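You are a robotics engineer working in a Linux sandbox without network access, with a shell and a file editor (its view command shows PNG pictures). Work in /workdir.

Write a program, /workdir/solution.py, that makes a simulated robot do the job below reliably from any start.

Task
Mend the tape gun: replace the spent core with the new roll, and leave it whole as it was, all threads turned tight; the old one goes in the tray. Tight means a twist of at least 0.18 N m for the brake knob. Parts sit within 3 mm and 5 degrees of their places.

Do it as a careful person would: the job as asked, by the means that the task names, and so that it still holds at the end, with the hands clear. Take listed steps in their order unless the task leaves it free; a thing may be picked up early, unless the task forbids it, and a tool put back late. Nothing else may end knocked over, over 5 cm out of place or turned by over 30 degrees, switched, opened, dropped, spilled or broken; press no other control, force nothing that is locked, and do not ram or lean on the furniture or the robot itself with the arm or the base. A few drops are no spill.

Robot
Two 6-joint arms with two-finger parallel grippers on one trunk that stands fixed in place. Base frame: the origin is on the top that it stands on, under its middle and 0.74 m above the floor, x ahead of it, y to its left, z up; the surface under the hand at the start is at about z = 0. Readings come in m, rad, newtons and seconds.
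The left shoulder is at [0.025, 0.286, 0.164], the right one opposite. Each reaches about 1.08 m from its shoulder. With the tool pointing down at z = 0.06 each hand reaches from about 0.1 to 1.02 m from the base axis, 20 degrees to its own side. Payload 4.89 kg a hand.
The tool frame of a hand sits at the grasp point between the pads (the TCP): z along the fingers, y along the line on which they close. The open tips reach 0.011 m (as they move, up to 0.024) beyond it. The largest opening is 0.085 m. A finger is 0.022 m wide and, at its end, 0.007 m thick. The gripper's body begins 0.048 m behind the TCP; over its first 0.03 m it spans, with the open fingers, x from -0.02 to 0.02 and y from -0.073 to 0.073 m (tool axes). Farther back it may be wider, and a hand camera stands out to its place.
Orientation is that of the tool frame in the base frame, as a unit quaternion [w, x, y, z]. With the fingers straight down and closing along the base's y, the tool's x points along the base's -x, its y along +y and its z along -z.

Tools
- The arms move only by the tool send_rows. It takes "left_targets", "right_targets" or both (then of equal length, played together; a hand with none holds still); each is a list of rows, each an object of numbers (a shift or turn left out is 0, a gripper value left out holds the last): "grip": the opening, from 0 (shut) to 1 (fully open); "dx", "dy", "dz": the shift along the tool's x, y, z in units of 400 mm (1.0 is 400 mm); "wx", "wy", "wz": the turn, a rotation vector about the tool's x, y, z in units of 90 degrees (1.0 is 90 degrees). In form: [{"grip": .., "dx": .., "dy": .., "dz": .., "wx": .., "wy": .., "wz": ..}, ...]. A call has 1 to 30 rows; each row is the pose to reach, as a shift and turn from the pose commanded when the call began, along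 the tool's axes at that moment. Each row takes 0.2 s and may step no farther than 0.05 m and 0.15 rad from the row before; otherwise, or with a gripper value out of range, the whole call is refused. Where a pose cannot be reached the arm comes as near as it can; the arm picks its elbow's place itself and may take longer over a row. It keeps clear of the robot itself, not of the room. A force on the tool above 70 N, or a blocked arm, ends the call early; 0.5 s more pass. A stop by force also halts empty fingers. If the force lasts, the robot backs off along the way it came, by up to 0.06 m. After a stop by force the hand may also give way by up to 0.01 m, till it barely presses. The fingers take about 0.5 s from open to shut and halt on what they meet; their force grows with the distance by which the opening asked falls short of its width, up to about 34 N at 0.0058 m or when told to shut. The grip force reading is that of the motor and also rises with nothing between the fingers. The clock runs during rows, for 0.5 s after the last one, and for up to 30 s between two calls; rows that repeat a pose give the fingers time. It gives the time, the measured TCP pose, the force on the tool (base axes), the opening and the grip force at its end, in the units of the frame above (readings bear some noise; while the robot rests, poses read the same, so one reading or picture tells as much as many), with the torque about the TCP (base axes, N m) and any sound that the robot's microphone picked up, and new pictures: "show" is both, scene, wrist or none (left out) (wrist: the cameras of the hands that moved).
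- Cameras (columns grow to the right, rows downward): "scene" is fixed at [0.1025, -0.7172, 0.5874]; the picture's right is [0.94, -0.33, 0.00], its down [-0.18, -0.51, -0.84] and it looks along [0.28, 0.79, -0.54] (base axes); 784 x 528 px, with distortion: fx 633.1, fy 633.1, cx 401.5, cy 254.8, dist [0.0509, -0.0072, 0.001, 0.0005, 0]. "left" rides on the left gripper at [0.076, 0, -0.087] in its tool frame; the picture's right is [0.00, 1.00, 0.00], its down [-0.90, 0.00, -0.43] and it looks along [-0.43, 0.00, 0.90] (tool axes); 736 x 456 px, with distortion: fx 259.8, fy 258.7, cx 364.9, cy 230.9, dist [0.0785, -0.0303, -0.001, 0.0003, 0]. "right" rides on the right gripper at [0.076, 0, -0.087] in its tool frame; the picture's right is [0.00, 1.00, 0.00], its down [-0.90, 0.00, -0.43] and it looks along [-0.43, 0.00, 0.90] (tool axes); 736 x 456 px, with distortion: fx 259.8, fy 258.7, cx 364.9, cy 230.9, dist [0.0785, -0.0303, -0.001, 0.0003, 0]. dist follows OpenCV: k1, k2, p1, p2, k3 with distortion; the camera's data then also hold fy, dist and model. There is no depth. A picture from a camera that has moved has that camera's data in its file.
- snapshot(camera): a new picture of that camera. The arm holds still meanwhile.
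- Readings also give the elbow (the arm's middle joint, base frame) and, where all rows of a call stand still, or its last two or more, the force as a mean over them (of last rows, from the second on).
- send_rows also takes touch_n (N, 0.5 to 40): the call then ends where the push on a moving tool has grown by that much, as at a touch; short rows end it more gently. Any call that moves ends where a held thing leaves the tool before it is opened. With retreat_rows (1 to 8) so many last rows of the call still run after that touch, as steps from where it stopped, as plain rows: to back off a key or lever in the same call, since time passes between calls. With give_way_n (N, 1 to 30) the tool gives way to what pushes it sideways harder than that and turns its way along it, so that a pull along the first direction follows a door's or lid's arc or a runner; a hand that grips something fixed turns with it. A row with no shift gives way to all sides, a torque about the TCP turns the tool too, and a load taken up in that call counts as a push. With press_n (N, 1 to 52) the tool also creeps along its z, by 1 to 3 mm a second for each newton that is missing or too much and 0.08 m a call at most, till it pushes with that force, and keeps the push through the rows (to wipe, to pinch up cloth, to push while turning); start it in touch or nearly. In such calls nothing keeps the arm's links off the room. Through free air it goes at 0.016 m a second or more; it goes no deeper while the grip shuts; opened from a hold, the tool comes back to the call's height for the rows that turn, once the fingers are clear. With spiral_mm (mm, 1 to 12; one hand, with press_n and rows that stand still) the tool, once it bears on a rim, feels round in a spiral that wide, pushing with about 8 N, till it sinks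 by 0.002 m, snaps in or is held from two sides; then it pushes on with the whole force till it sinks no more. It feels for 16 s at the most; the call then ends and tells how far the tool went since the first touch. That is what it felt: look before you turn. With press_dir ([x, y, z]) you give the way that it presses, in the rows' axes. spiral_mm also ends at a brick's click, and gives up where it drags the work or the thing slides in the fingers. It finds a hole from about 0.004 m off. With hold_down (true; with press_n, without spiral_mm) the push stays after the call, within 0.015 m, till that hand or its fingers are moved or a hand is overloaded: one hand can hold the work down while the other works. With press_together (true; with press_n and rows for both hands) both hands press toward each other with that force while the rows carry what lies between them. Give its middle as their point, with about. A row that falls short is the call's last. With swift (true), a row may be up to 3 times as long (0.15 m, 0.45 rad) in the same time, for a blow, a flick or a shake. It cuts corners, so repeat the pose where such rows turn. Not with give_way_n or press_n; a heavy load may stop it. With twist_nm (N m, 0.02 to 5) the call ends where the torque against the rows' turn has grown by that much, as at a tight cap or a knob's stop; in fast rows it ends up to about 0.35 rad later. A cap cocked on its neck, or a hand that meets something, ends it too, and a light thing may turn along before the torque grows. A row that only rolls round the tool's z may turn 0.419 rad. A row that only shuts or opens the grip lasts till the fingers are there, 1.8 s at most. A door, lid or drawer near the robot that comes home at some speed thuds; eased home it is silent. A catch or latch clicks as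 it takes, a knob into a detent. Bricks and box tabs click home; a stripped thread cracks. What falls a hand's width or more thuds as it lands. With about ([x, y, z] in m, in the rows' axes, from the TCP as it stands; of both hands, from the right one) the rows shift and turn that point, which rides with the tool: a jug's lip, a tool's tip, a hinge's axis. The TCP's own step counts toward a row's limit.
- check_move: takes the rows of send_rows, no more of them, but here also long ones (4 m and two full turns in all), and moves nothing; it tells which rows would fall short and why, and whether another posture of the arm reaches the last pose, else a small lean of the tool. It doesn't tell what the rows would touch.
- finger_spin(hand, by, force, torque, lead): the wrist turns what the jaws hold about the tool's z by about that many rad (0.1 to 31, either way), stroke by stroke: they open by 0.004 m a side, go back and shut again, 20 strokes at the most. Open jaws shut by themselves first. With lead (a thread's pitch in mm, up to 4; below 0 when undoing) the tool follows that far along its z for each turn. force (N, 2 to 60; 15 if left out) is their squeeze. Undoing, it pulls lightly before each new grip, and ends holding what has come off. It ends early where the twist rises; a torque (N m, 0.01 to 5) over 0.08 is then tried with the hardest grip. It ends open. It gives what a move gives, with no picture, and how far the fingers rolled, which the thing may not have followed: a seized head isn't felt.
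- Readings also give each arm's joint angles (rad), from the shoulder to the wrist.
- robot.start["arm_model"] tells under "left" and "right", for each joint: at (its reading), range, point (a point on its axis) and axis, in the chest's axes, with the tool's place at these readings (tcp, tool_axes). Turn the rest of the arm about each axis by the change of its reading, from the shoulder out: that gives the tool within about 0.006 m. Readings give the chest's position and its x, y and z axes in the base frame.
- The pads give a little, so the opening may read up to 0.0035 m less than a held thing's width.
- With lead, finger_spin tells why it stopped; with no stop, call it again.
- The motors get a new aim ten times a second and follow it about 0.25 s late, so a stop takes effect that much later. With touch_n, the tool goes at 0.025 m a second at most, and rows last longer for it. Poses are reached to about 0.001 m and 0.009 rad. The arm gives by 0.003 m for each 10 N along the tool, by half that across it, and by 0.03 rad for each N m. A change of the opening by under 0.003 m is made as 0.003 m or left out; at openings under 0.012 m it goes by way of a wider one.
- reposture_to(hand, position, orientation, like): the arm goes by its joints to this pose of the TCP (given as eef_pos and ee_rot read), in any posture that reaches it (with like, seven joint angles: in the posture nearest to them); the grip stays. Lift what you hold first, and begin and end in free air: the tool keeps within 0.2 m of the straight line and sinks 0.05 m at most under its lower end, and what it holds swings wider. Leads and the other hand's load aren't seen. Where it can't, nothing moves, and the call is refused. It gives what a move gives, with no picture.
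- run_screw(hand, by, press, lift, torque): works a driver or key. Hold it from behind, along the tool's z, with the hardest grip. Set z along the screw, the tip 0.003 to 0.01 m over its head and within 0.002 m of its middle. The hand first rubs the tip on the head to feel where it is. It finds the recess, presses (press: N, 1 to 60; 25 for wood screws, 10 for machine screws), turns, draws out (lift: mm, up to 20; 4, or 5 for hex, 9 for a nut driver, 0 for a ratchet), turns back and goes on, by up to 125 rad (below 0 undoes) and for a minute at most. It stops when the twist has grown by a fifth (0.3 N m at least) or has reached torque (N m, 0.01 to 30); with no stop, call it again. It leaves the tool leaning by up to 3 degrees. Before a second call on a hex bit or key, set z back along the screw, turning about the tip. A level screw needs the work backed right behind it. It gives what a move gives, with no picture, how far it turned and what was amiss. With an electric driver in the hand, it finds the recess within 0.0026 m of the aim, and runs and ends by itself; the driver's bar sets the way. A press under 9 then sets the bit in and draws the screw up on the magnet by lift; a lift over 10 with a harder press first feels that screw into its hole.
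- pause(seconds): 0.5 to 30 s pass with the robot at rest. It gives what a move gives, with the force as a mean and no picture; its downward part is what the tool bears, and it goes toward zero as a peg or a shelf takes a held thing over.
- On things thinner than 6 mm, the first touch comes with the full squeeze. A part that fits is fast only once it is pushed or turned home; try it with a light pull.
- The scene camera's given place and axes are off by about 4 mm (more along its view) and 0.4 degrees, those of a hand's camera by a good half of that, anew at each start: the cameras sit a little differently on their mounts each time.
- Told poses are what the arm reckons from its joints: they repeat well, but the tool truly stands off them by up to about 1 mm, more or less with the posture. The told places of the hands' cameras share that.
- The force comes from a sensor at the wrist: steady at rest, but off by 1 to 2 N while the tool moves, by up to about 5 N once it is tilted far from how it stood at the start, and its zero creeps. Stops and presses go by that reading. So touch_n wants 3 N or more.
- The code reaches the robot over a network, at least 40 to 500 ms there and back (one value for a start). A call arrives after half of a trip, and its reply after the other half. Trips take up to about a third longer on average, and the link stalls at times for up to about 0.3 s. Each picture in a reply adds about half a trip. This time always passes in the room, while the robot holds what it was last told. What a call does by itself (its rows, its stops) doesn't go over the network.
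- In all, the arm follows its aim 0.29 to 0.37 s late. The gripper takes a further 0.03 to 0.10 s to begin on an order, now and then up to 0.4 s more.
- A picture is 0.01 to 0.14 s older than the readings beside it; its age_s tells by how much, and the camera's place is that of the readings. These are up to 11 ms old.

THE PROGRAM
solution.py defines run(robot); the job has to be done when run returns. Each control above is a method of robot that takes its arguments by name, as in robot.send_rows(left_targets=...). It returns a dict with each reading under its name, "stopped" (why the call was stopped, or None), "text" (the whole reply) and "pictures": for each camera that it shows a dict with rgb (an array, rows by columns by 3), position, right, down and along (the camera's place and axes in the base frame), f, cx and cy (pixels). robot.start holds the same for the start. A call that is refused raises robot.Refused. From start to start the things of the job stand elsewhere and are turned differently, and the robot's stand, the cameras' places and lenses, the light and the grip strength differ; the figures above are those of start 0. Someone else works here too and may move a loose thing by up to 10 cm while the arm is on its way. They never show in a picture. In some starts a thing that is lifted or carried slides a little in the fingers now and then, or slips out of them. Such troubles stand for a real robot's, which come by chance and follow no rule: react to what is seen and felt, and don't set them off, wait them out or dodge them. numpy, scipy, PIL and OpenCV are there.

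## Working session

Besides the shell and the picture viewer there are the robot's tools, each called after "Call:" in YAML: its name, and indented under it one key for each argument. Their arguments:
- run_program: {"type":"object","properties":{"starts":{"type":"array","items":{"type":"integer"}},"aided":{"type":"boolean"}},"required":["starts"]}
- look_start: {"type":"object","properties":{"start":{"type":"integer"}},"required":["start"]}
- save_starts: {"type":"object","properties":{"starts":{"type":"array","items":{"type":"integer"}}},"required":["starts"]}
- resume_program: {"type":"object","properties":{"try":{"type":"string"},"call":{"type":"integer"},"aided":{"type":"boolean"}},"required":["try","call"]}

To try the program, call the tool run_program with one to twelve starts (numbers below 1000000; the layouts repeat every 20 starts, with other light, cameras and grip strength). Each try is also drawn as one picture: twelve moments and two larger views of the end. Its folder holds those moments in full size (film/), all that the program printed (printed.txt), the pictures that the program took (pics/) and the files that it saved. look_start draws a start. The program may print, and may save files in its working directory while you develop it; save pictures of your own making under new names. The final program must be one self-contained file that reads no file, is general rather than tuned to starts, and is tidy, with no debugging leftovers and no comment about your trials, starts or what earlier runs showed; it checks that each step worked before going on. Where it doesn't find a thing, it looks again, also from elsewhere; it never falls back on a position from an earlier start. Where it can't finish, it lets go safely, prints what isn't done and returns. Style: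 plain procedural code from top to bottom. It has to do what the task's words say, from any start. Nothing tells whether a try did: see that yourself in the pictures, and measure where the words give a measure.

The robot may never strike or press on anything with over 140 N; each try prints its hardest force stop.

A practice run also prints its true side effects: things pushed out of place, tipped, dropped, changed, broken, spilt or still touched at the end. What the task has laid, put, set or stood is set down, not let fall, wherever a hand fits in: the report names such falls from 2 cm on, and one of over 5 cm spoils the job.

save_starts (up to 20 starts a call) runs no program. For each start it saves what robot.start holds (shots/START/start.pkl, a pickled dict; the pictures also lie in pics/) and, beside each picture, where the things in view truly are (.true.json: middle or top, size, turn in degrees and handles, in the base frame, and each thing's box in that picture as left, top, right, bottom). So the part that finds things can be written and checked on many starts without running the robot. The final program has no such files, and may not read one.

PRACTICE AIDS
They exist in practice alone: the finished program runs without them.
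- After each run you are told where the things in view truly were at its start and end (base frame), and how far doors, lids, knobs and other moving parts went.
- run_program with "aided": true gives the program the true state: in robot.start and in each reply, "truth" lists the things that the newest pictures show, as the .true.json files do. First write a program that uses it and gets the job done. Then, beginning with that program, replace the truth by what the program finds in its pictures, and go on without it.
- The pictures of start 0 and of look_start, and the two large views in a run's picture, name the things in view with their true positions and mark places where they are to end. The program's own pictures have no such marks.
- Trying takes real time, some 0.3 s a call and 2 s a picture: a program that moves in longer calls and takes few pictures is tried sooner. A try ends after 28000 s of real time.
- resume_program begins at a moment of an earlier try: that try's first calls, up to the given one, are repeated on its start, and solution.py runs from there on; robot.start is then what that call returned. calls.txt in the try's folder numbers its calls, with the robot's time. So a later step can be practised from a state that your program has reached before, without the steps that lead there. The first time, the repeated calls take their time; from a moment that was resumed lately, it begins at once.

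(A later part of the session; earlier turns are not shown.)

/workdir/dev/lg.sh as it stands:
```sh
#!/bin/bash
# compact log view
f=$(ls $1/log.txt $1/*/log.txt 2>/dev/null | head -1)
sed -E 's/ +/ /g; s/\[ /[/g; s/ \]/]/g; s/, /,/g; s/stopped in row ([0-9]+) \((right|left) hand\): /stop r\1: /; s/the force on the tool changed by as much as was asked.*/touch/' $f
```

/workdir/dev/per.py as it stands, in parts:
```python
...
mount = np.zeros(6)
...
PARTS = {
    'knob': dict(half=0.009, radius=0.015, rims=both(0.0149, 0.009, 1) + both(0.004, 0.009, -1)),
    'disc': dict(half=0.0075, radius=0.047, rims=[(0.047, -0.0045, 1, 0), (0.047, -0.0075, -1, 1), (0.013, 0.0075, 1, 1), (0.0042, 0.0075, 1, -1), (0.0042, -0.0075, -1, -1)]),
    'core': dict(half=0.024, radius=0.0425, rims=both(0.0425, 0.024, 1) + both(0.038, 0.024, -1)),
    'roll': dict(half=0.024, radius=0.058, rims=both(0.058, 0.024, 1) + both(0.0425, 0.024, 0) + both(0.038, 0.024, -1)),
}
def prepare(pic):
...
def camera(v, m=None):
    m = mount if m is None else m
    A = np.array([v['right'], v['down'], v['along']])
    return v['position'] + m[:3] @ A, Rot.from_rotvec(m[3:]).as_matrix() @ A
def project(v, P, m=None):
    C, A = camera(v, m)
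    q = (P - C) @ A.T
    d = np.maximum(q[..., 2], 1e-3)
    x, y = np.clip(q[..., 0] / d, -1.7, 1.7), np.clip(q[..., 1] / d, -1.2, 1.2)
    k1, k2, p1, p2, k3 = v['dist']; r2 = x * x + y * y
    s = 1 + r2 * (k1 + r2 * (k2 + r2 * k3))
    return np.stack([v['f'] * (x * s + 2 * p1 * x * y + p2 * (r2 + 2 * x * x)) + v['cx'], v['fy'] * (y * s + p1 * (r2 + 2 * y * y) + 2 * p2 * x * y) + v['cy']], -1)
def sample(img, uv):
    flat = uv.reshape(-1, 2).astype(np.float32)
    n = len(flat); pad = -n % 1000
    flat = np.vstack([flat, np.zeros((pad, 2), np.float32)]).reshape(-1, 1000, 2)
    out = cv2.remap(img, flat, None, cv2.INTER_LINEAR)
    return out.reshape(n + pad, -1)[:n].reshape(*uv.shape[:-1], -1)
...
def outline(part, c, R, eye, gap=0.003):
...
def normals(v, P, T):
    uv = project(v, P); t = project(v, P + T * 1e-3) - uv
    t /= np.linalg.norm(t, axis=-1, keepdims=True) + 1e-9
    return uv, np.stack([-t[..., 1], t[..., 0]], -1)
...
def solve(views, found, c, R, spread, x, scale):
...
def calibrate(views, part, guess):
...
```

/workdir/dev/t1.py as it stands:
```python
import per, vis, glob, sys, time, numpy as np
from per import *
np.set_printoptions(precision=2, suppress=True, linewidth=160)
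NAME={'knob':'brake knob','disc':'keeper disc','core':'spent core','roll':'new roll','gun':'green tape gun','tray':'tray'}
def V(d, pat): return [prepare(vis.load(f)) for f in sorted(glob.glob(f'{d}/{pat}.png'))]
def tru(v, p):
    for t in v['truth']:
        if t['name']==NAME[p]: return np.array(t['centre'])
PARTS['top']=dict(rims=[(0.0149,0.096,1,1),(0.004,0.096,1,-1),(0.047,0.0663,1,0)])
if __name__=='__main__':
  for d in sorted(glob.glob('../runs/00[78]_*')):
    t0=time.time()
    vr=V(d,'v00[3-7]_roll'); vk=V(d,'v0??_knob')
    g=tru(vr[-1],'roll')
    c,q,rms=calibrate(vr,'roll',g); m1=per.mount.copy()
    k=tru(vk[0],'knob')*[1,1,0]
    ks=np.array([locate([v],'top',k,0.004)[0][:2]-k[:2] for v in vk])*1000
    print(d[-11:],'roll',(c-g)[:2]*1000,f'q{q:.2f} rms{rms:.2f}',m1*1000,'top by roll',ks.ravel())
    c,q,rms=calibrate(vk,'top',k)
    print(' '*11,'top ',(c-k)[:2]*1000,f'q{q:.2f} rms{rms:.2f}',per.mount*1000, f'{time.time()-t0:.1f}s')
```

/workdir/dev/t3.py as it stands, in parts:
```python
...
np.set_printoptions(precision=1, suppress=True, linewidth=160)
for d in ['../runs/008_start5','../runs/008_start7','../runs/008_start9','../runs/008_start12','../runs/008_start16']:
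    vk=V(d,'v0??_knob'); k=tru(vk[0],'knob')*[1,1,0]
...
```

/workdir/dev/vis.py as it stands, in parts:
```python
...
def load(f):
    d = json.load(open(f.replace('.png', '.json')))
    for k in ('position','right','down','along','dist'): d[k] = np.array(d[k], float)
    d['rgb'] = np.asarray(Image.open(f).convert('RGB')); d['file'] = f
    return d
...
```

View /tmp/m.png

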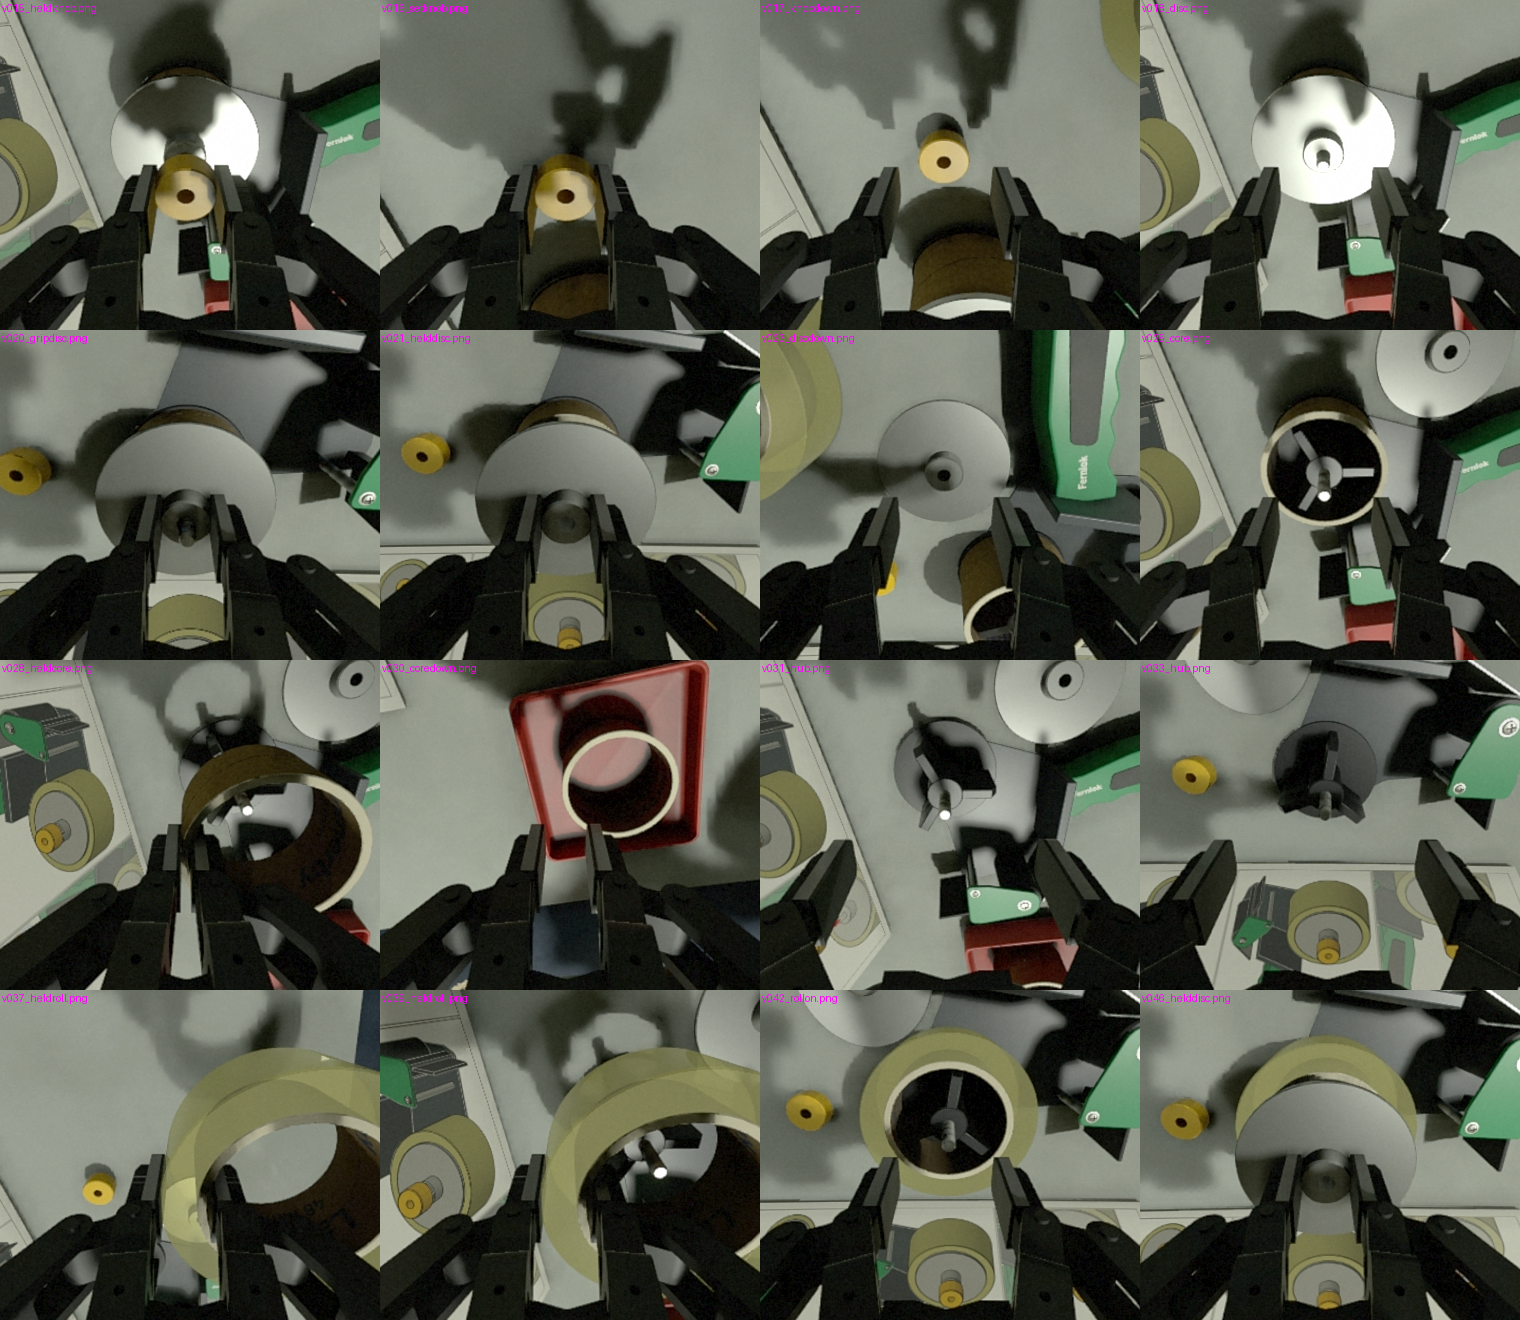

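```bash
cd /workdir/dev; cat > g1.py <<'EOF'
from t1 import *
import cv2
d='../runs/008_start9'
vk=V(d,'v0??_knob')
print([ (t['name'],t['centre'],t['size'],t['yaw']) for t in vk[0]['truth']]); print(vk[0]['truth'][0])
k=tru(vk[0],'knob')*[1,1,0]
c,q,rms=calibrate(vk,'top',k)
G=Rot.from_euler('z',80,degrees=True).as_matrix()
def orth(v,z,x0,x1,y0,y1,res=0.00025):
    X,Y=np.meshgrid(np.arange(x0,x1,res),np.arange(y1,y0,-res))
    P=c+np.stack([X,Y,np.full_like(X,z)],-1)@G.T
    uv=project(v,P).astype(np.float32)
    im=cv2.remap(v['rgb'],uv[...,0],uv[...,1],cv2.INTER_CUBIC)
    im=((im/255.)**0.6*255).astype('uint8')
    for x in np.arange(np.ceil(x0*100),x1*100):
        p=int(round((x/100-x0)/res)); cv2.putText(im,'%d'%x,(p-6,10),0,0.35,(255,0,255))
        for y in np.arange(np.ceil(y0*100),y1*100):
            qq=int(round((y1-y/100)/res)); cv2.circle(im,(p,qq),1,(255,0,255),-1); cv2.putText(im,'%d'%y,(0,qq+4),0,0.35,(255,0,255))
    return im
if __name__=='__main__':
    a=np.hstack([orth(vk[i],0.091,0.04,0.16,-0.03,0.11) for i in (2,3,1)])
    b=np.hstack([orth(v,0.04,-0.05,0.07,0.07,0.21) for v in (vk[1],vk[3],V(d,'v023*')[0])])
    cv2.imwrite('/tmp/m.png',np.vstack([a,b])[...,::-1])
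EOF
python g1.py
```

```text
Traceback (most recent call last):
  File "/workdir/dev/g1.py", line 5, in <module>
    print([ (t['name'],t['centre'],t['size'],t['yaw']) for t in vk[0]['truth']]); print(vk[0]['truth'][0])
                       ~^^^^^^^^^^
KeyError: 'centre'
```

View /tmp/m.png

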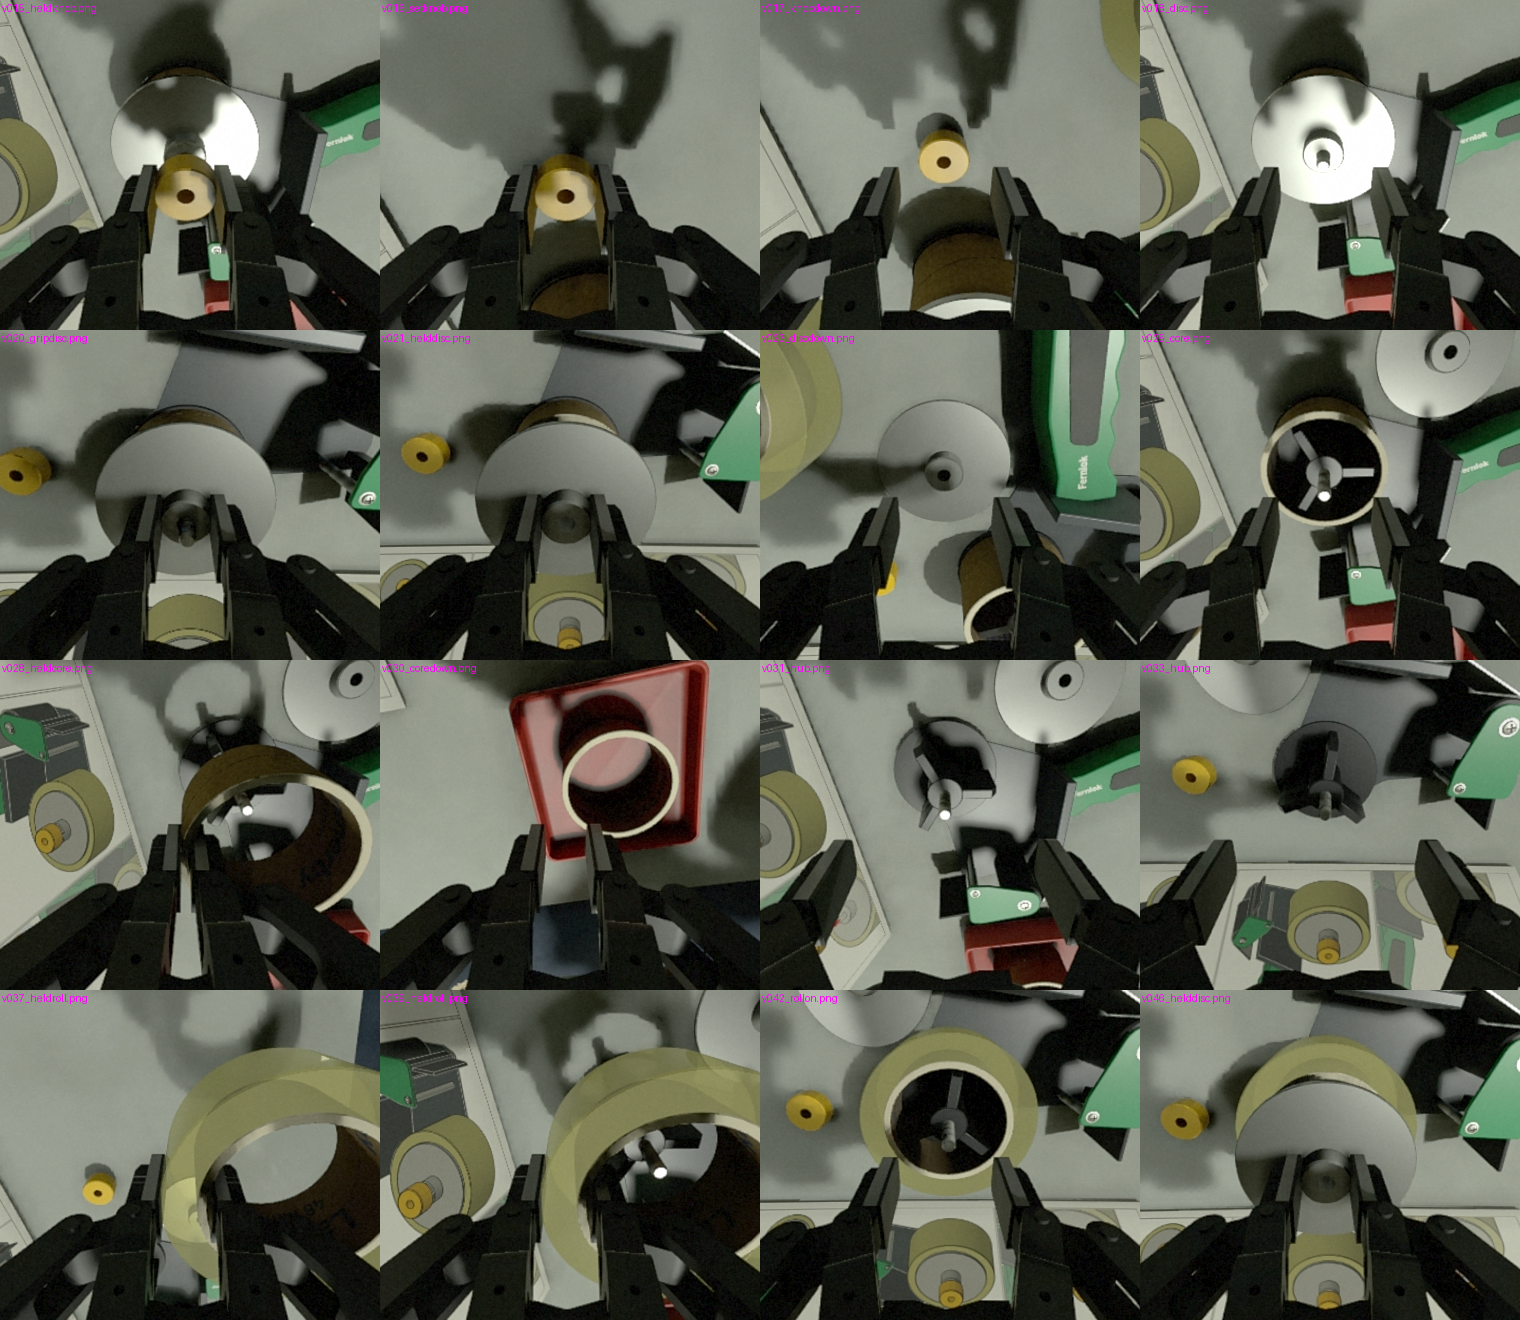

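```bash
cd /workdir/dev; sed -i "5s/.*/[print(t) for t in vk[0]['truth'] if __name__=='__main__']/" g1.py; python g1.py | cut -c1-330
```

```text
{'name': 'new roll', 'centre': [0.259, -0.257, 0.033], 'size': [0.116, 0.116, 0.048], 'yaw': -22.0, 'tilt': 0, 'foot_top_z': [0.009, 0.057]}
{'name': 'keeper disc', 'centre': [0.407, -0.08, 0.071], 'size': [0.094, 0.094, 0.015], 'yaw': 80.0, 'tilt': 0, 'foot_top_z': [0.063, 0.078]}
{'name': 'brake knob', 'centre': [0.407, -0.08, 0.087], 'size': [0.03, 0.029, 0.018], 'yaw': 80.0, 'tilt': 0, 'foot_top_z': [0.078, 0.096]}
{'name': 'spent core', 'centre': [0.407, -0.08, 0.04], 'size': [0.085, 0.085, 0.048], 'yaw': 80.0, 'tilt': 0, 'foot_top_z': [0.015, 0.064]}
{'name': 'reload scrap', 'top': [0.352, 0.19, 0.013], 'size': [0.144, 0.134], 'yaw': -90.0}
{'name': 'tape gun kit board', 'centre': [0.432, -0.1, 0.005], 'size': [0.9, 0.54, 0.009], 'yaw': -90.0, 'tilt': 0, 'foot_top_z': [0.0, 0.009]}
{'name': 'green tape gun', 'centre': [0.335, -0.029, 0.05], 'size': [0.165, 0.248, 0.082], 'yaw': 80.0, 'tilt': 0, 'foot_top_z': [0.009, 0.091]}
{'name': 'leaflet', 'centre': [0.603, -0.1, 0.142], 'size': [0.42, 0.193, 0.265], 'yaw': -90.0, 'tilt': 0, 'foot_top_z': [0.009, 0.274]}
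{'name': 'tray', 'centre': [0.352, 0.19, 0.024], 'size': [0.15, 0.14, 0.03], 'yaw': -90.0, 'tilt': 0, 'foot_top_z': [0.009, 0.039]}
```

View /tmp/m.png

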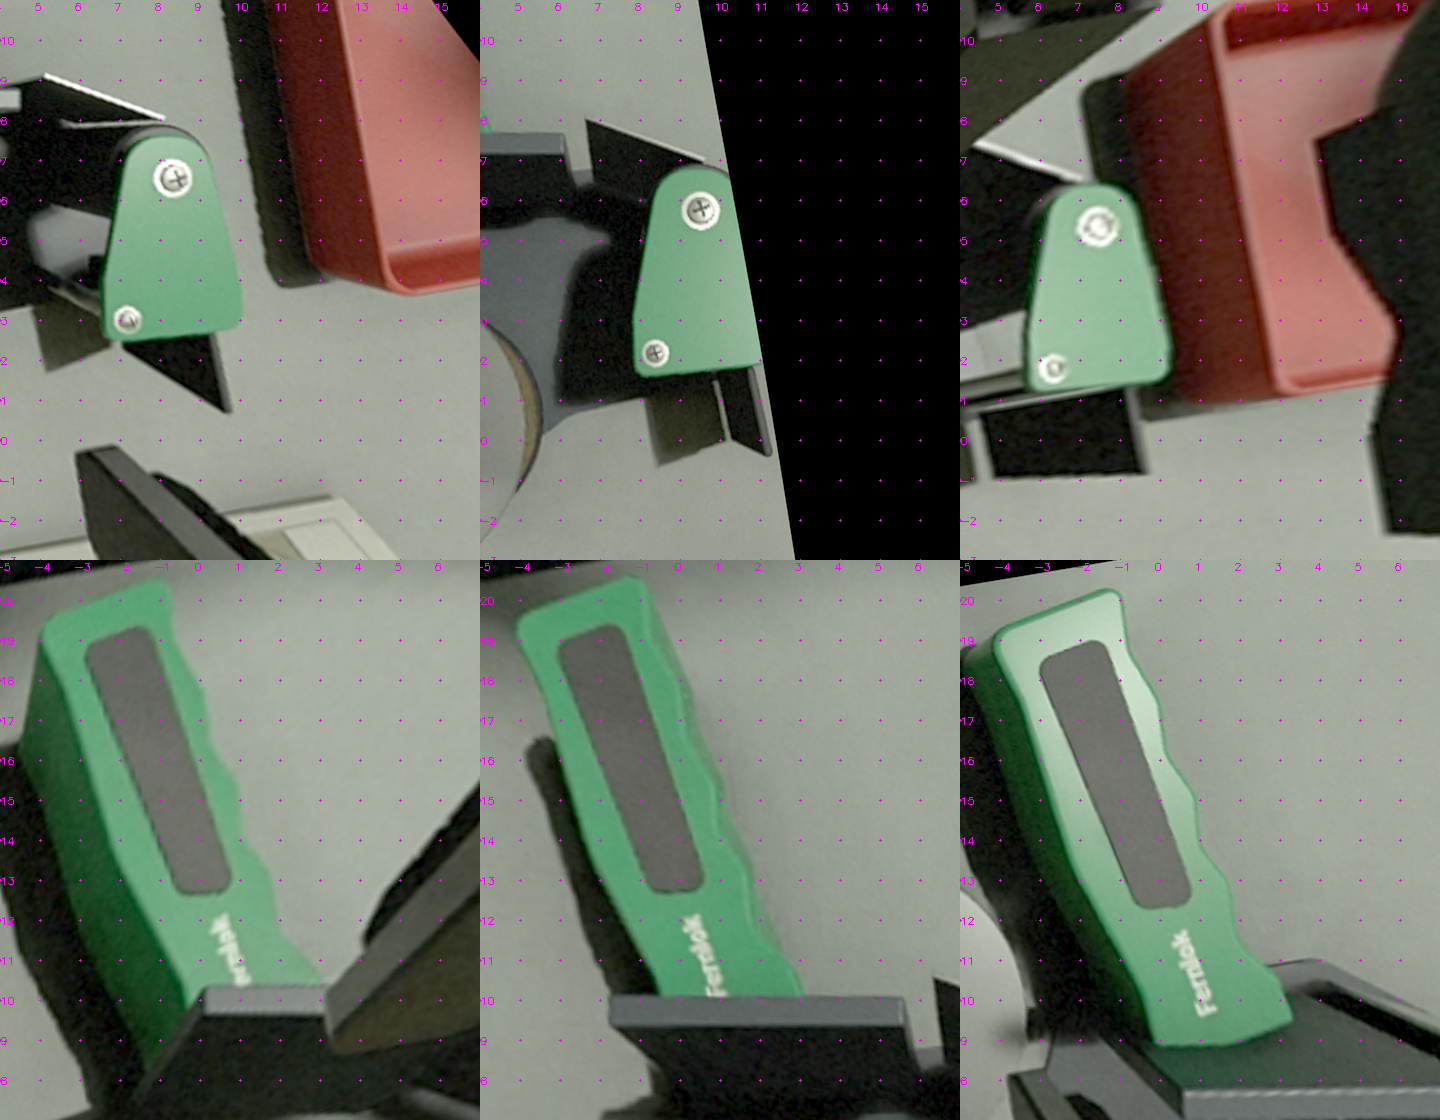

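```bash
cd /workdir/dev; cat > g2.py <<'EOF'
from g1 import *
def tri(obs,z):
    A=np.zeros((3,3));b=np.zeros(3)
    for v,xy in obs:
        C=camera(v)[0]; P=c+G@np.r_[np.array(xy)/100,z]; d=(P-C)/np.linalg.norm(P-C); M=np.eye(3)-np.outer(d,d); A+=M;b+=M@C
    return (np.linalg.solve(A,b)-c)@G*1000
print(tri([(vk[2],(8.32,6.56)),(vk[3],(9.52,5.75)),(vk[1],(7.46,5.35))],0.091))
print(tri([(vk[2],(7.18,3.0)),(vk[3],(8.38,2.18)),(vk[1],(6.33,1.8))],0.091))
print(tri([(vk[1],(0.05,12.68)),(vk[3],(-0.05,12.7))],0.04))
vs=V(d,'v00?_survey')
z=0.0715
a=np.hstack([orth(vk[i],z,-0.05,0.13,-0.02,0.11,0.00025) for i in (2,3)])
b=np.hstack([orth(v,z,-0.05,0.13,-0.02,0.11,0.00025) for v in (vk[0],V(d,'v033*')[0])])
cv2.imwrite('/tmp/m.png',np.vstack([a,b])[...,::-1])
EOF
python g2.py
```

```text
[98.47 64.18 69.9 ]
[85.27 22.97 69.93]
[  0.03 126.1   41.17]
```

View /tmp/m.png

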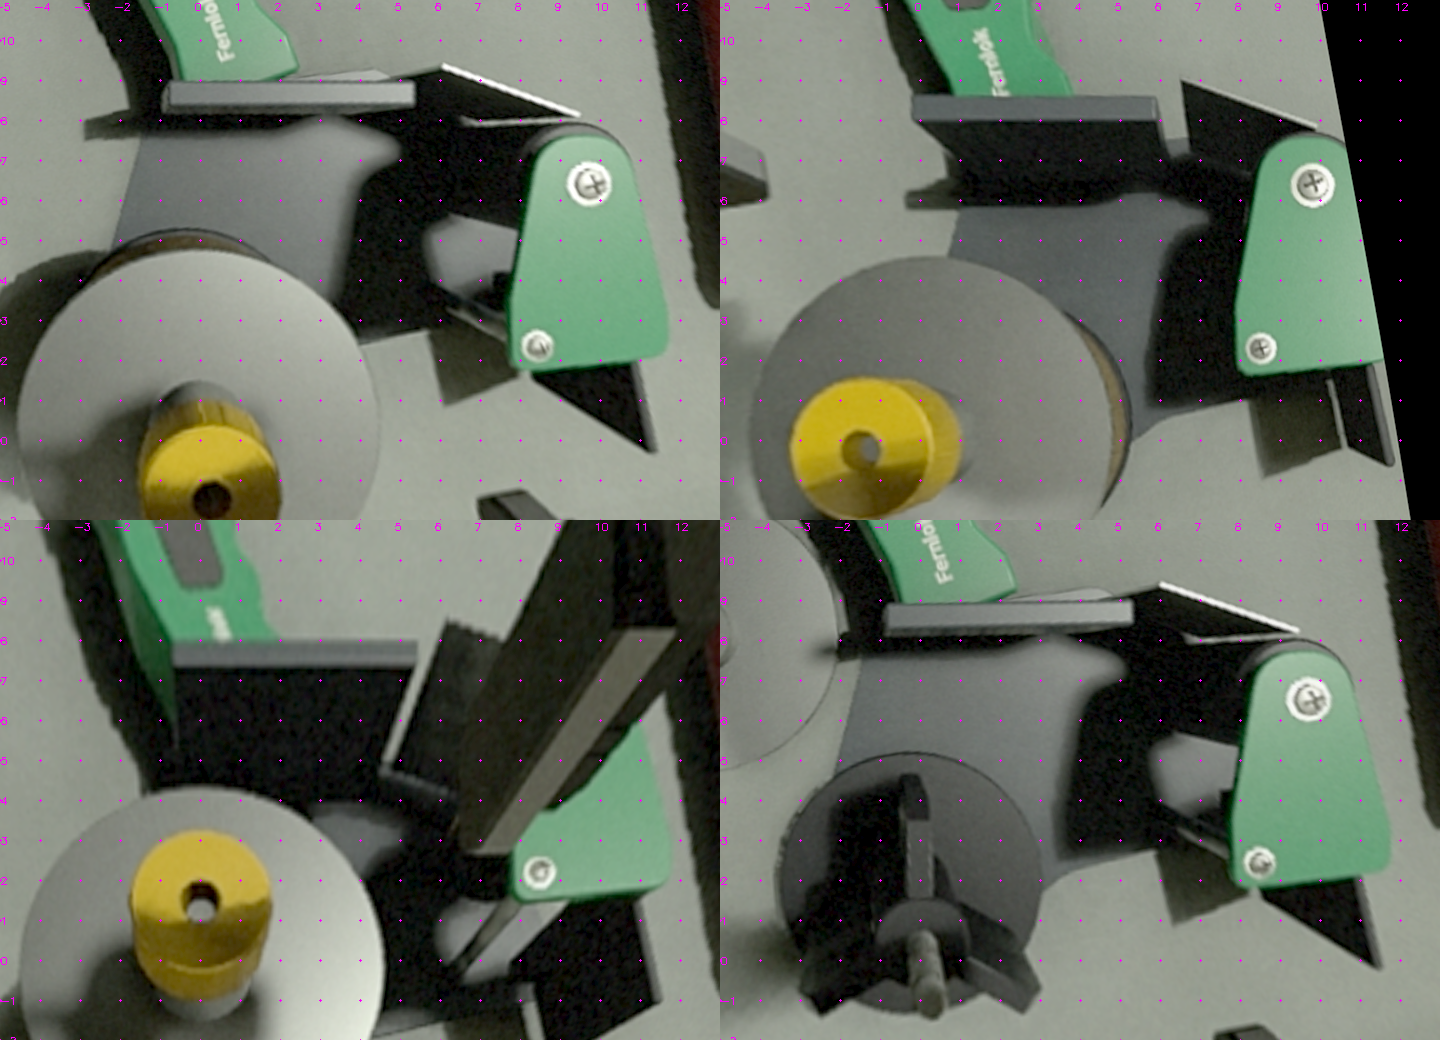

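```bash
cd /workdir/dev; cat > g3.py <<'EOF'
from t1 import *
import cv2
ims=[]
for d in ['../runs/008_start9','../runs/008_start5','../runs/008_start12']:
    for pat in ['v008*','v009*','v017*','v021*','v033*','v015*']:
        v=V(d,pat)[0]; k=tru(v,'knob'); u=project(v,k).round().astype(int)
        im=v['rgb'][max(u[1]-40,0):u[1]+40,u[0]-40:u[0]+40]
        im=cv2.resize(im,(240,240),interpolation=cv2.INTER_CUBIC); ims.append(((im/255.)**0.7*255).astype('uint8'))
cv2.imwrite('/tmp/m.png',np.vstack([np.hstack(ims[i:i+6]) for i in (0,6,12)])[...,::-1])
EOF
python g3.py; ls ../runs/00[234]_start0 | head -80
```

```text
../runs/002_start0:
calls.txt
film
film.png
pics
printed.txt
solution.py

../runs/003_start0:
calls.txt
film
film.png
pics
printed.txt
solution.py

../runs/004_start0:
calls.txt
film
film.png
pics
printed.txt
solution.py
```

View /tmp/m.png

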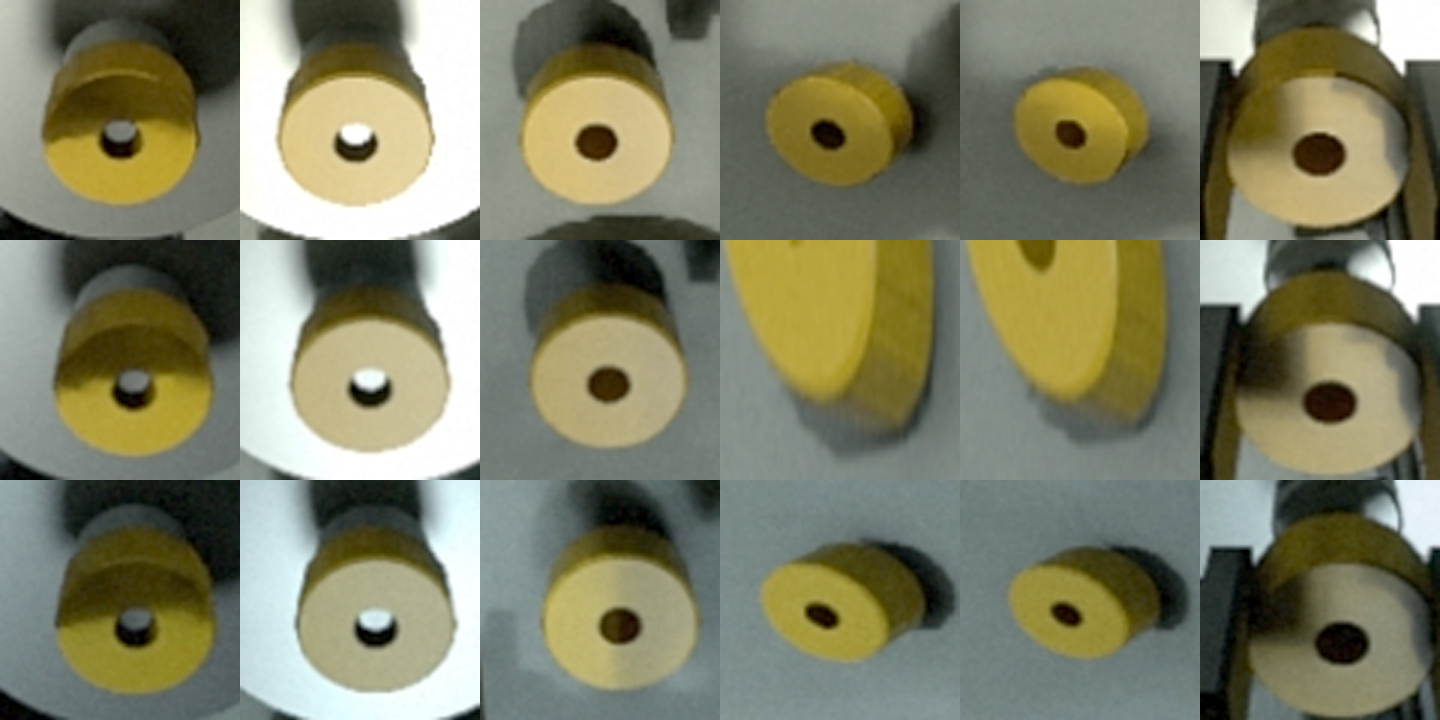

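```bash
cd /workdir/runs; for d in 003_start0 004_start0 005_start0; do echo $d; ls $d/pics | grep png | tr '\n' ' '; tail -c 600 $d/printed.txt; done
```

```text
003_start0
000_left.png 000_right.png 000_scene.png 002_right.png 005_right.png 007_right.png 010_scene.png 011_right.png 014_scene.png 015_right.png 018_scene.png 019_right.png 022_scene.png 023_right.png 'tilt': 0, 'foot_top_z': [0.009, 0.091]}
[213.4] spin right p=[ 0.4095 -0.0307  0.1224] yaw=-179.2 F=[-0.3, 0.0, -0.4] T=[0.0, -0.04, 0.0] w=0.0284 gf=34.1 stop=it has come off its thread and is still held
    >> fingers rolled: -4.887 | strokes: 3 | stopped: it has come off its thread and is still held
   T {'name': 'brake knob', 'centre': [0.409, -0.032, 0.1], 'size': [0.03, 0.029, 0.018], 'yaw': -107.0, 'tilt': 0, 'foot_top_z': [0.091, 0.109]}
   T {'name': 'green tape gun', 'centre': [0.338, 0.021, 0.05], 'size': [0.165, 0.248, 0.082], 'yaw': 80.0, 'tilt': 0, 'foot_top_z': [0.009, 0.091]}
004_start0
024_right.png 026_right.png 029_right.png 031_right.png 032_right.png 033_right.png 036_right.png 037_scene.png 038_right.png 040_right.png 042_right.png 043_right.png 044_right.png 045_right.png 046_scene.png m can: row 1 (row 1: joint 6 at its end (1 is at the shoulder); short by 0.003 m and 0.122 rad) | right joints allow a turn about the tool's z of: [6.109, 0.0]
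   T {'name': 'keeper disc', 'centre': [0.41, -0.031, 0.071], 'size': [0.094, 0.094, 0.015], 'yaw': 80.0, 'tilt': 0, 'foot_top_z': [0.064, 0.079]}
   T {'name': 'brake knob', 'centre': [0.402, -0.126, 0.018], 'size': [0.03, 0.029, 0.018], 'yaw': 67.0, 'tilt': 180, 'foot_top_z': [0.009, 0.027]}
   T {'name': 'spent core', 'centre': [0.41, -0.031, 0.04], 'size': [0.085, 0.085, 0.048], 'yaw': 80.0, 'tilt': 0, 'foot_top_z': [0.016, 0.064]}
005_start0
025_right.png 026_right.png 030_right.png 033_right.png 034_right.png 035_right.png 037_right.png 038_scene.png 039_right.png 041_right.png 043_right.png 044_right.png 045_right.png 046_right.png 048_scene.png 0. ] F=[0.2, 0.0, -0.3] T=[0.0, 0.01, 0.0] w=0.0852 gf=0.1
[245.1] move r p=[ 0.4412 -0.0307  0.1407] a=[ -0.4 -24.7  -0.1] F=[0.0, 0.4, -0.4] T=[-0.04, -0.02, -0.02] w=0.0852 gf=0.0
[246.7] move r p=[ 0.4705 -0.0312  0.14  ] a=[0.  0.  0.2] F=[-0.2, 0.1, 0.3] T=[-0.03, -0.03, 0.01] w=0.0852 gf=0.1
[248.0] move r p=[ 0.4102 -0.0316  0.1096] a=[-0.1 -0.1  0.2] F=[0.6, 0.2, 0.1] T=[-0.03, 0.09, 0.0] w=0.0852 gf=0.0
   T keeper disc [0.404, -0.231, 0.029] 69.0 16 [0.005, 0.053]
   T brake knob [0.401, -0.201, 0.02] 71.0 15 [0.006, 0.034]
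   T spent core [0.41, -0.031, 0.04] 80.0 0 [0.016, 0.064]
```

```bash
cd /workdir/dev; cat > g4.py <<'EOF'
from t1 import *
import cv2
ims=[]
for f in ['029','031','032','033','036','040']:
    v=prepare(vis.load(f'../runs/004_start0/pics/{f}_right.png')); u=project(v,np.array([0.402,-0.126,0.018])).round().astype(int)
    u=np.clip(u,40,[690,410])
    im=v['rgb'][u[1]-40:u[1]+40,u[0]-40:u[0]+40]
    im=cv2.resize(im,(240,240),interpolation=cv2.INTER_CUBIC); ims.append(((im/255.)**0.7*255).astype('uint8'))
a=np.hstack(ims); ims=[]
for f,b in [('../runs/008_start9/v009_knob.png',(90,210,170,290)),('../runs/008_start9/v009_knob.png',(30,330,110,410)),('../runs/008_start9/v011_knob.png',(560,195,640,275)),('../runs/008_start9/v010_knob.png',(330,350,410,430)),('../runs/008_start9/v011_knob.png',(630,0,710,80)),('../runs/008_start9/v013_both.png',(430,240,510,320))]:
    im=cv2.imread(f)[b[1]:b[3],b[0]:b[2],::-1]
    im=cv2.resize(im,(240,240),interpolation=cv2.INTER_CUBIC); ims.append(((im/255.)**0.7*255).astype('uint8'))
cv2.imwrite('/tmp/m.png',np.vstack([a,np.hstack(ims)])[...,::-1])
EOF
python g4.py
```

```text
(no output)
```

View /tmp/m.png

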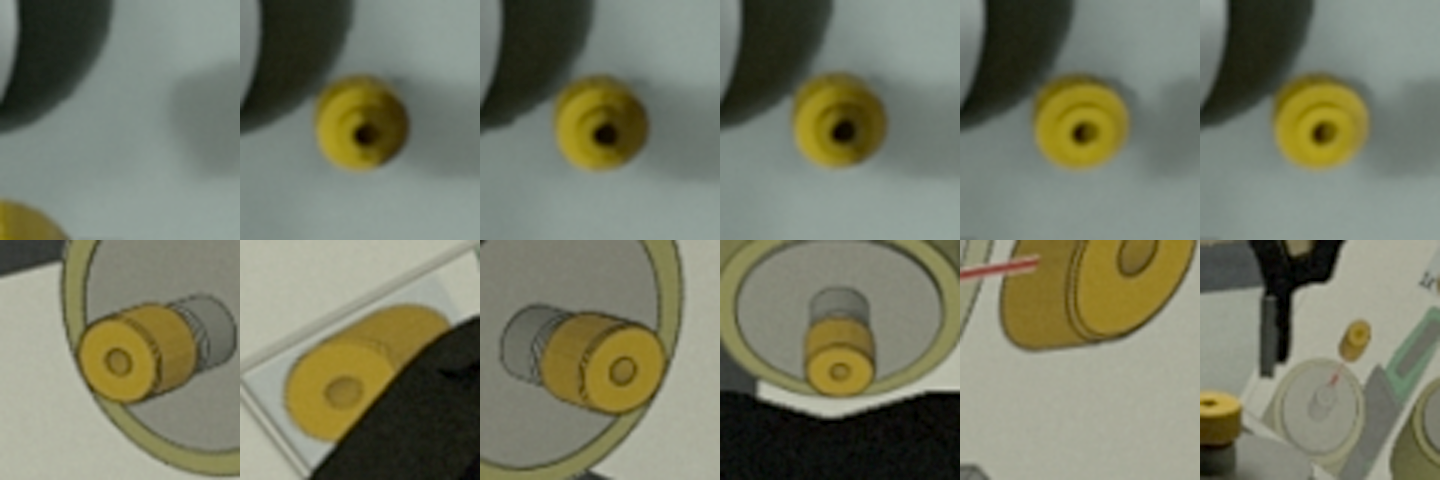

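```bash
cd /workdir/dev; cat > g5.py <<'EOF'
from t1 import *
import itertools
data=[]
for d in sorted(glob.glob('../runs/00[78]_*')):
    vk=V(d,'v0??_knob'); k=tru(vk[0],'knob')*[1,1,0]
    c,q,rms=calibrate(vk,'top',k); data.append((d,vk,c,per.mount.copy()))
def scan(name,get,rs,hs,end,side):
    S=np.zeros((len(rs),len(hs)))
    for d,vk,c,m in data:
        per.mount=m
        for vs,cc in get(d,vk,c):
            for i,r in enumerate(rs):
                for j,h in enumerate(hs):
                    PARTS['x']=dict(rims=[(r,h,end,side)])
                    tot=0
                    for v in vs:
                        P,T=outline('x',cc,np.eye(3),camera(v)[0],0.001)
                        uv,n=normals(v,cc+P,T); g=np.linalg.norm(sample(v['gx'],uv)*n[:,:1]+sample(v['gy'],uv)*n[:,1:],axis=1)
                        tot+=np.sqrt(g).mean()
                    S[i,j]+=tot
    i,j=np.unravel_index(S.argmax(),S.shape); print(name,rs[i],hs[j]); print((S/S.max()*100).round().astype(int))
scan('lower',lambda d,vk,c:[(vk,c)],np.arange(0.013,0.0161,0.0005),np.arange(0.077,0.0871,0.001),-1,1)
scan('upper',lambda d,vk,c:[(vk,c)],np.arange(0.013,0.0161,0.0005),np.arange(0.092,0.0991,0.001),1,1)
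scan('hole',lambda d,vk,c:[(vk,c)],np.arange(0.003,0.0051,0.0005),np.arange(0.092,0.0991,0.001),1,-1)
EOF
python g5.py
```

```text
lower 0.015500000000000002 0.085
[[ 89  89  86  81  74  67  60  56  54  55  59]
 [ 87  91  92  90  85  79  71  64  58  55  55]
 [ 79  87  93  95  94  90  84  77  69  63  59]
 [ 69  77  86  93  97  98  95  89  82  75  69]
 [ 62  66  74  83  91  97  99  98  94  88  81]
 [ 62  60  63  69  78  87  95  99 100  97  92]
 [ 62  59  57  58  64  72  82  90  96  99  98]]
upper 0.015000000000000001 0.096
[[ 53  51  50  51  54  58  62  64]
 [ 56  58  60  67  74  77  76  71]
 [ 55  63  72  81  89  92  87  75]
 [ 57  68  81  92  97  97  90  77]
 [ 65  75  86  96 100  95  85  73]
 [ 74  82  88  92  92  86  75  65]
 [ 80  84  86  82  76  69  62  56]]
hole 0.004 0.097
[[ 80  86  85  76  73  77  79  82]
 [ 71  73  71  77  89  94  91  81]
 [ 58  59  69  85  97 100  92  77]
 [ 49  55  70  83  90  90  81  68]
 [ 46  56  66  73  74  70  63  58]]
```

```bash
cd /workdir; python - <<'EOF'
import json,glob,collections
c=collections.Counter()
for f in glob.glob('shots/*/pics/*right.json'):
    d=json.load(open(f)); c[(d.get('model'),len(d.get('dist',[])),d.get('width'),d.get('height'))]+=1
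print(c, d.keys())
EOF
for d in runs/008_start{5,7,9,12}; do bash dev/lg.sh $d | grep -E "grip r" | grep -E "gf=[2-9][0-9]" | sed -E 's/.*w=([0-9.]+) gf=([0-9.]+)/\1/' | tr '\n' ' '; echo; bash dev/lg.sh $d | grep -E " (undo|pull) " | sed -E 's/.*F=\[[^,]*,[^,]*,([^]]*)\].*/\1/' | tr '\n' ' '; echo; done; bash dev/lg.sh runs/008_start9 | grep -E -A2 "knobon|\] on r" | cut -c1-200 | head -24
```

```text
Counter({('radial', 5, None, None): 20}) dict_keys(['position', 'right', 'down', 'along', 'f', 'cx', 'cy', 'fy', 'dist', 'model', 'age_s'])
0.0301 0.0295 0.0295 0.0285 0.0295 0.0301 0.0288 0.0295 0.0257 0.0056 0.0205 0.0251 0.0301 0.0295 0.0295 0.0285 0.0295 0.0295 0.0285 0.0295 0.0295 
0.4 -3.6 0.6 -2.6 0.2 -1.8 0.6 -2.2 0.7 -2.6 0.4 -4.1 0.2 0.0 0.1 
0.03 0.03 0.0297 0.0287 0.03 0.0297 0.0287 0.03 0.0257 0.0053 0.0211 0.0257 0.03 0.0297 0.0287 0.03 0.0297 0.0287 0.03 0.0297 0.03 
-1.1 -2.8 1.1 -2.6 -0.5 -3.5 1.7 -4.0 0.1 -2.5 0.7 -3.1 -1.2 -0.9 -2.9 
0.03 0.03 0.0296 0.0283 0.0296 0.0296 0.0283 0.0296 0.0256 0.0055 0.0207 0.0256 0.03 0.0296 0.0293 0.03 0.0296 0.0293 0.03 0.0296 0.03 
0.1 -2.6 0.1 -3.6 -0.3 -1.3 0.8 -1.9 0.9 -3.0 0.5 -2.6 0.5 0.1 0.3 
0.0299 0.0297 0.0297 0.0283 0.0297 0.0297 0.0283 0.0297 0.0255 0.0053 0.0207 0.0255 0.0299 0.0297 0.0292 0.0299 0.0297 0.0288 0.0299 0.0297 0.0299 
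0.6 -2.7 0.6 -1.6 0.2 -2.6 0.0 -2.3 -0.2 -2.1 1.7 -2.5 0.2 -0.3 -2.7 
 snap v053_knobon roll [0.403,-0.078,0.04] y-22 t0 ; disc [0.404,-0.078,0.071] y81 t0 ; knob [0.403,-0.079,0.099] y-149 t0 ; core [0.351,0.189,0.037] y81 t0 ; gun [0.33,-0.028,0.05] y81 t0
[293.8] on r p=[0.4049 -0.0777 0.1154] a=[-110.4 0.3 0.1] F=[3.2,1.8,4.5] T=[0.05,-0.39,0.04] w=0.03 gf=43.7
 snap v054_on roll [0.404,-0.078,0.04] y-22 t0 ; disc [0.404,-0.079,0.071] y81 t0 ; knob [0.404,-0.079,0.094] y-90 t0 ; core [0.351,0.189,0.037] y81 t0 ; gun [0.332,-0.028,0.05] y81 t0
[295.6] pull r p=[0.4048 -0.078 0.1154] a=[-110.4 0.2 0.1] F=[3.9,1.8,0.3] T=[0.0,-0.31,0.03] w=0.03 gf=43.8
--
[309.0] on r p=[0.4037 -0.0785 0.1097] a=[-109.9 -0.4 -0.2] F=[2.6,0.9,3.4] T=[-0.15,-0.02,0.03] w=0.0293 gf=44.3
 snap v055_on roll [0.404,-0.076,0.04] y-22 t0 ; disc [0.404,-0.077,0.071] y82 t0 ; knob [0.404,-0.076,0.093] y-31 t0 ; core [0.351,0.189,0.037] y81 t0 ; gun [0.331,-0.027,0.05] y81 t0
[310.4] grip r p=[0.4028 -0.0786 0.1084] a=[-109.8 -0.6 -0.6] F=[0.4,-0.2,1.1] T=[0.03,0.07,0.01] w=0.0428 gf=0.0
--
[319.5] on r p=[0.4039 -0.0784 0.1104] a=[-110.1 0.2 -0.] F=[1.5,-3.2,2.7] T=[0.11,-0.13,0.02] w=0.0289 gf=43.6
 snap v056_on roll [0.405,-0.075,0.04] y-21 t0 ; disc [0.405,-0.076,0.071] y82 t0 ; knob [0.405,-0.076,0.092] y31 t0 ; core [0.351,0.189,0.037] y81 t0 ; gun [0.331,-0.026,0.05] y82 t0
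[320.9] grip r p=[0.4028 -0.0777 0.1086] a=[-110. -0.1 -0.3] F=[0.4,-0.1,0.6] T=[0.01,0.07,0.01] w=0.0428 gf=0.2
--
[331.4] on r p=[0.4039 -0.078 0.1089] a=[-109.5 -0.2 0.] F=[3.6,-2.3,0.6] T=[-0.07,0.07,0.01] w=0.03 gf=43.5
 snap v057_on roll [0.405,-0.075,0.04] y-21 t0 ; disc [0.405,-0.075,0.071] y82 t0 ; knob [0.405,-0.075,0.091] y90 t0 ; core [0.351,0.189,0.037] y81 t0 ; gun [0.331,-0.026,0.05] y82 t0
[332.8] grip r p=[0.4028 -0.0777 0.1077] a=[-109.7 -0.1 -0.5] F=[-0.2,0.1,0.8] T=[-0.02,0.0,0.01] w=0.0428 gf=0.0
--
[343.1] on r p=[0.4039 -0.0779 0.1075] a=[-110.3 0.1 -0.1] F=[2.3,-0.8,2.4] T=[-0.1,-0.12,0.03] w=0.0293 gf=43.5
 snap v058_on roll [0.404,-0.075,0.04] y-21 t0 ; disc [0.404,-0.076,0.071] y82 t0 ; knob [0.404,-0.075,0.09] y149 t0 ; core [0.351,0.189,0.037] y81 t0 ; gun [0.331,-0.026,0.05] y82 t0
[344.5] grip r p=[0.403 -0.0777 0.1064] a=[-110.3 0.1 -0.1] F=[0.7,-0.3,0.4] T=[0.04,0.1,0.01] w=0.042 gf=0.1
--
[355.7] on r p=[0.4041 -0.0782 0.1072] a=[-110. -0.2 -0.1] F=[2.7,-0.6,2.7] T=[0.1,0.23,0.03] w=0.0289 gf=43.7
 snap v059_on roll [0.404,-0.076,0.04] y-21 t0 ; disc [0.404,-0.076,0.071] y82 t0 ; knob [0.404,-0.076,0.089] y-149 t0 ; core [0.351,0.189,0.037] y81 t0 ; gun [0.331,-0.027,0.05] y82 t0
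[357.1] grip r p=[0.4031 -0.0779 0.1062] a=[-110. -0.2 -0.1] F=[0.1,0.2,0.1] T=[-0.02,0.01,0.01] w=0.0428 gf=0.0
```

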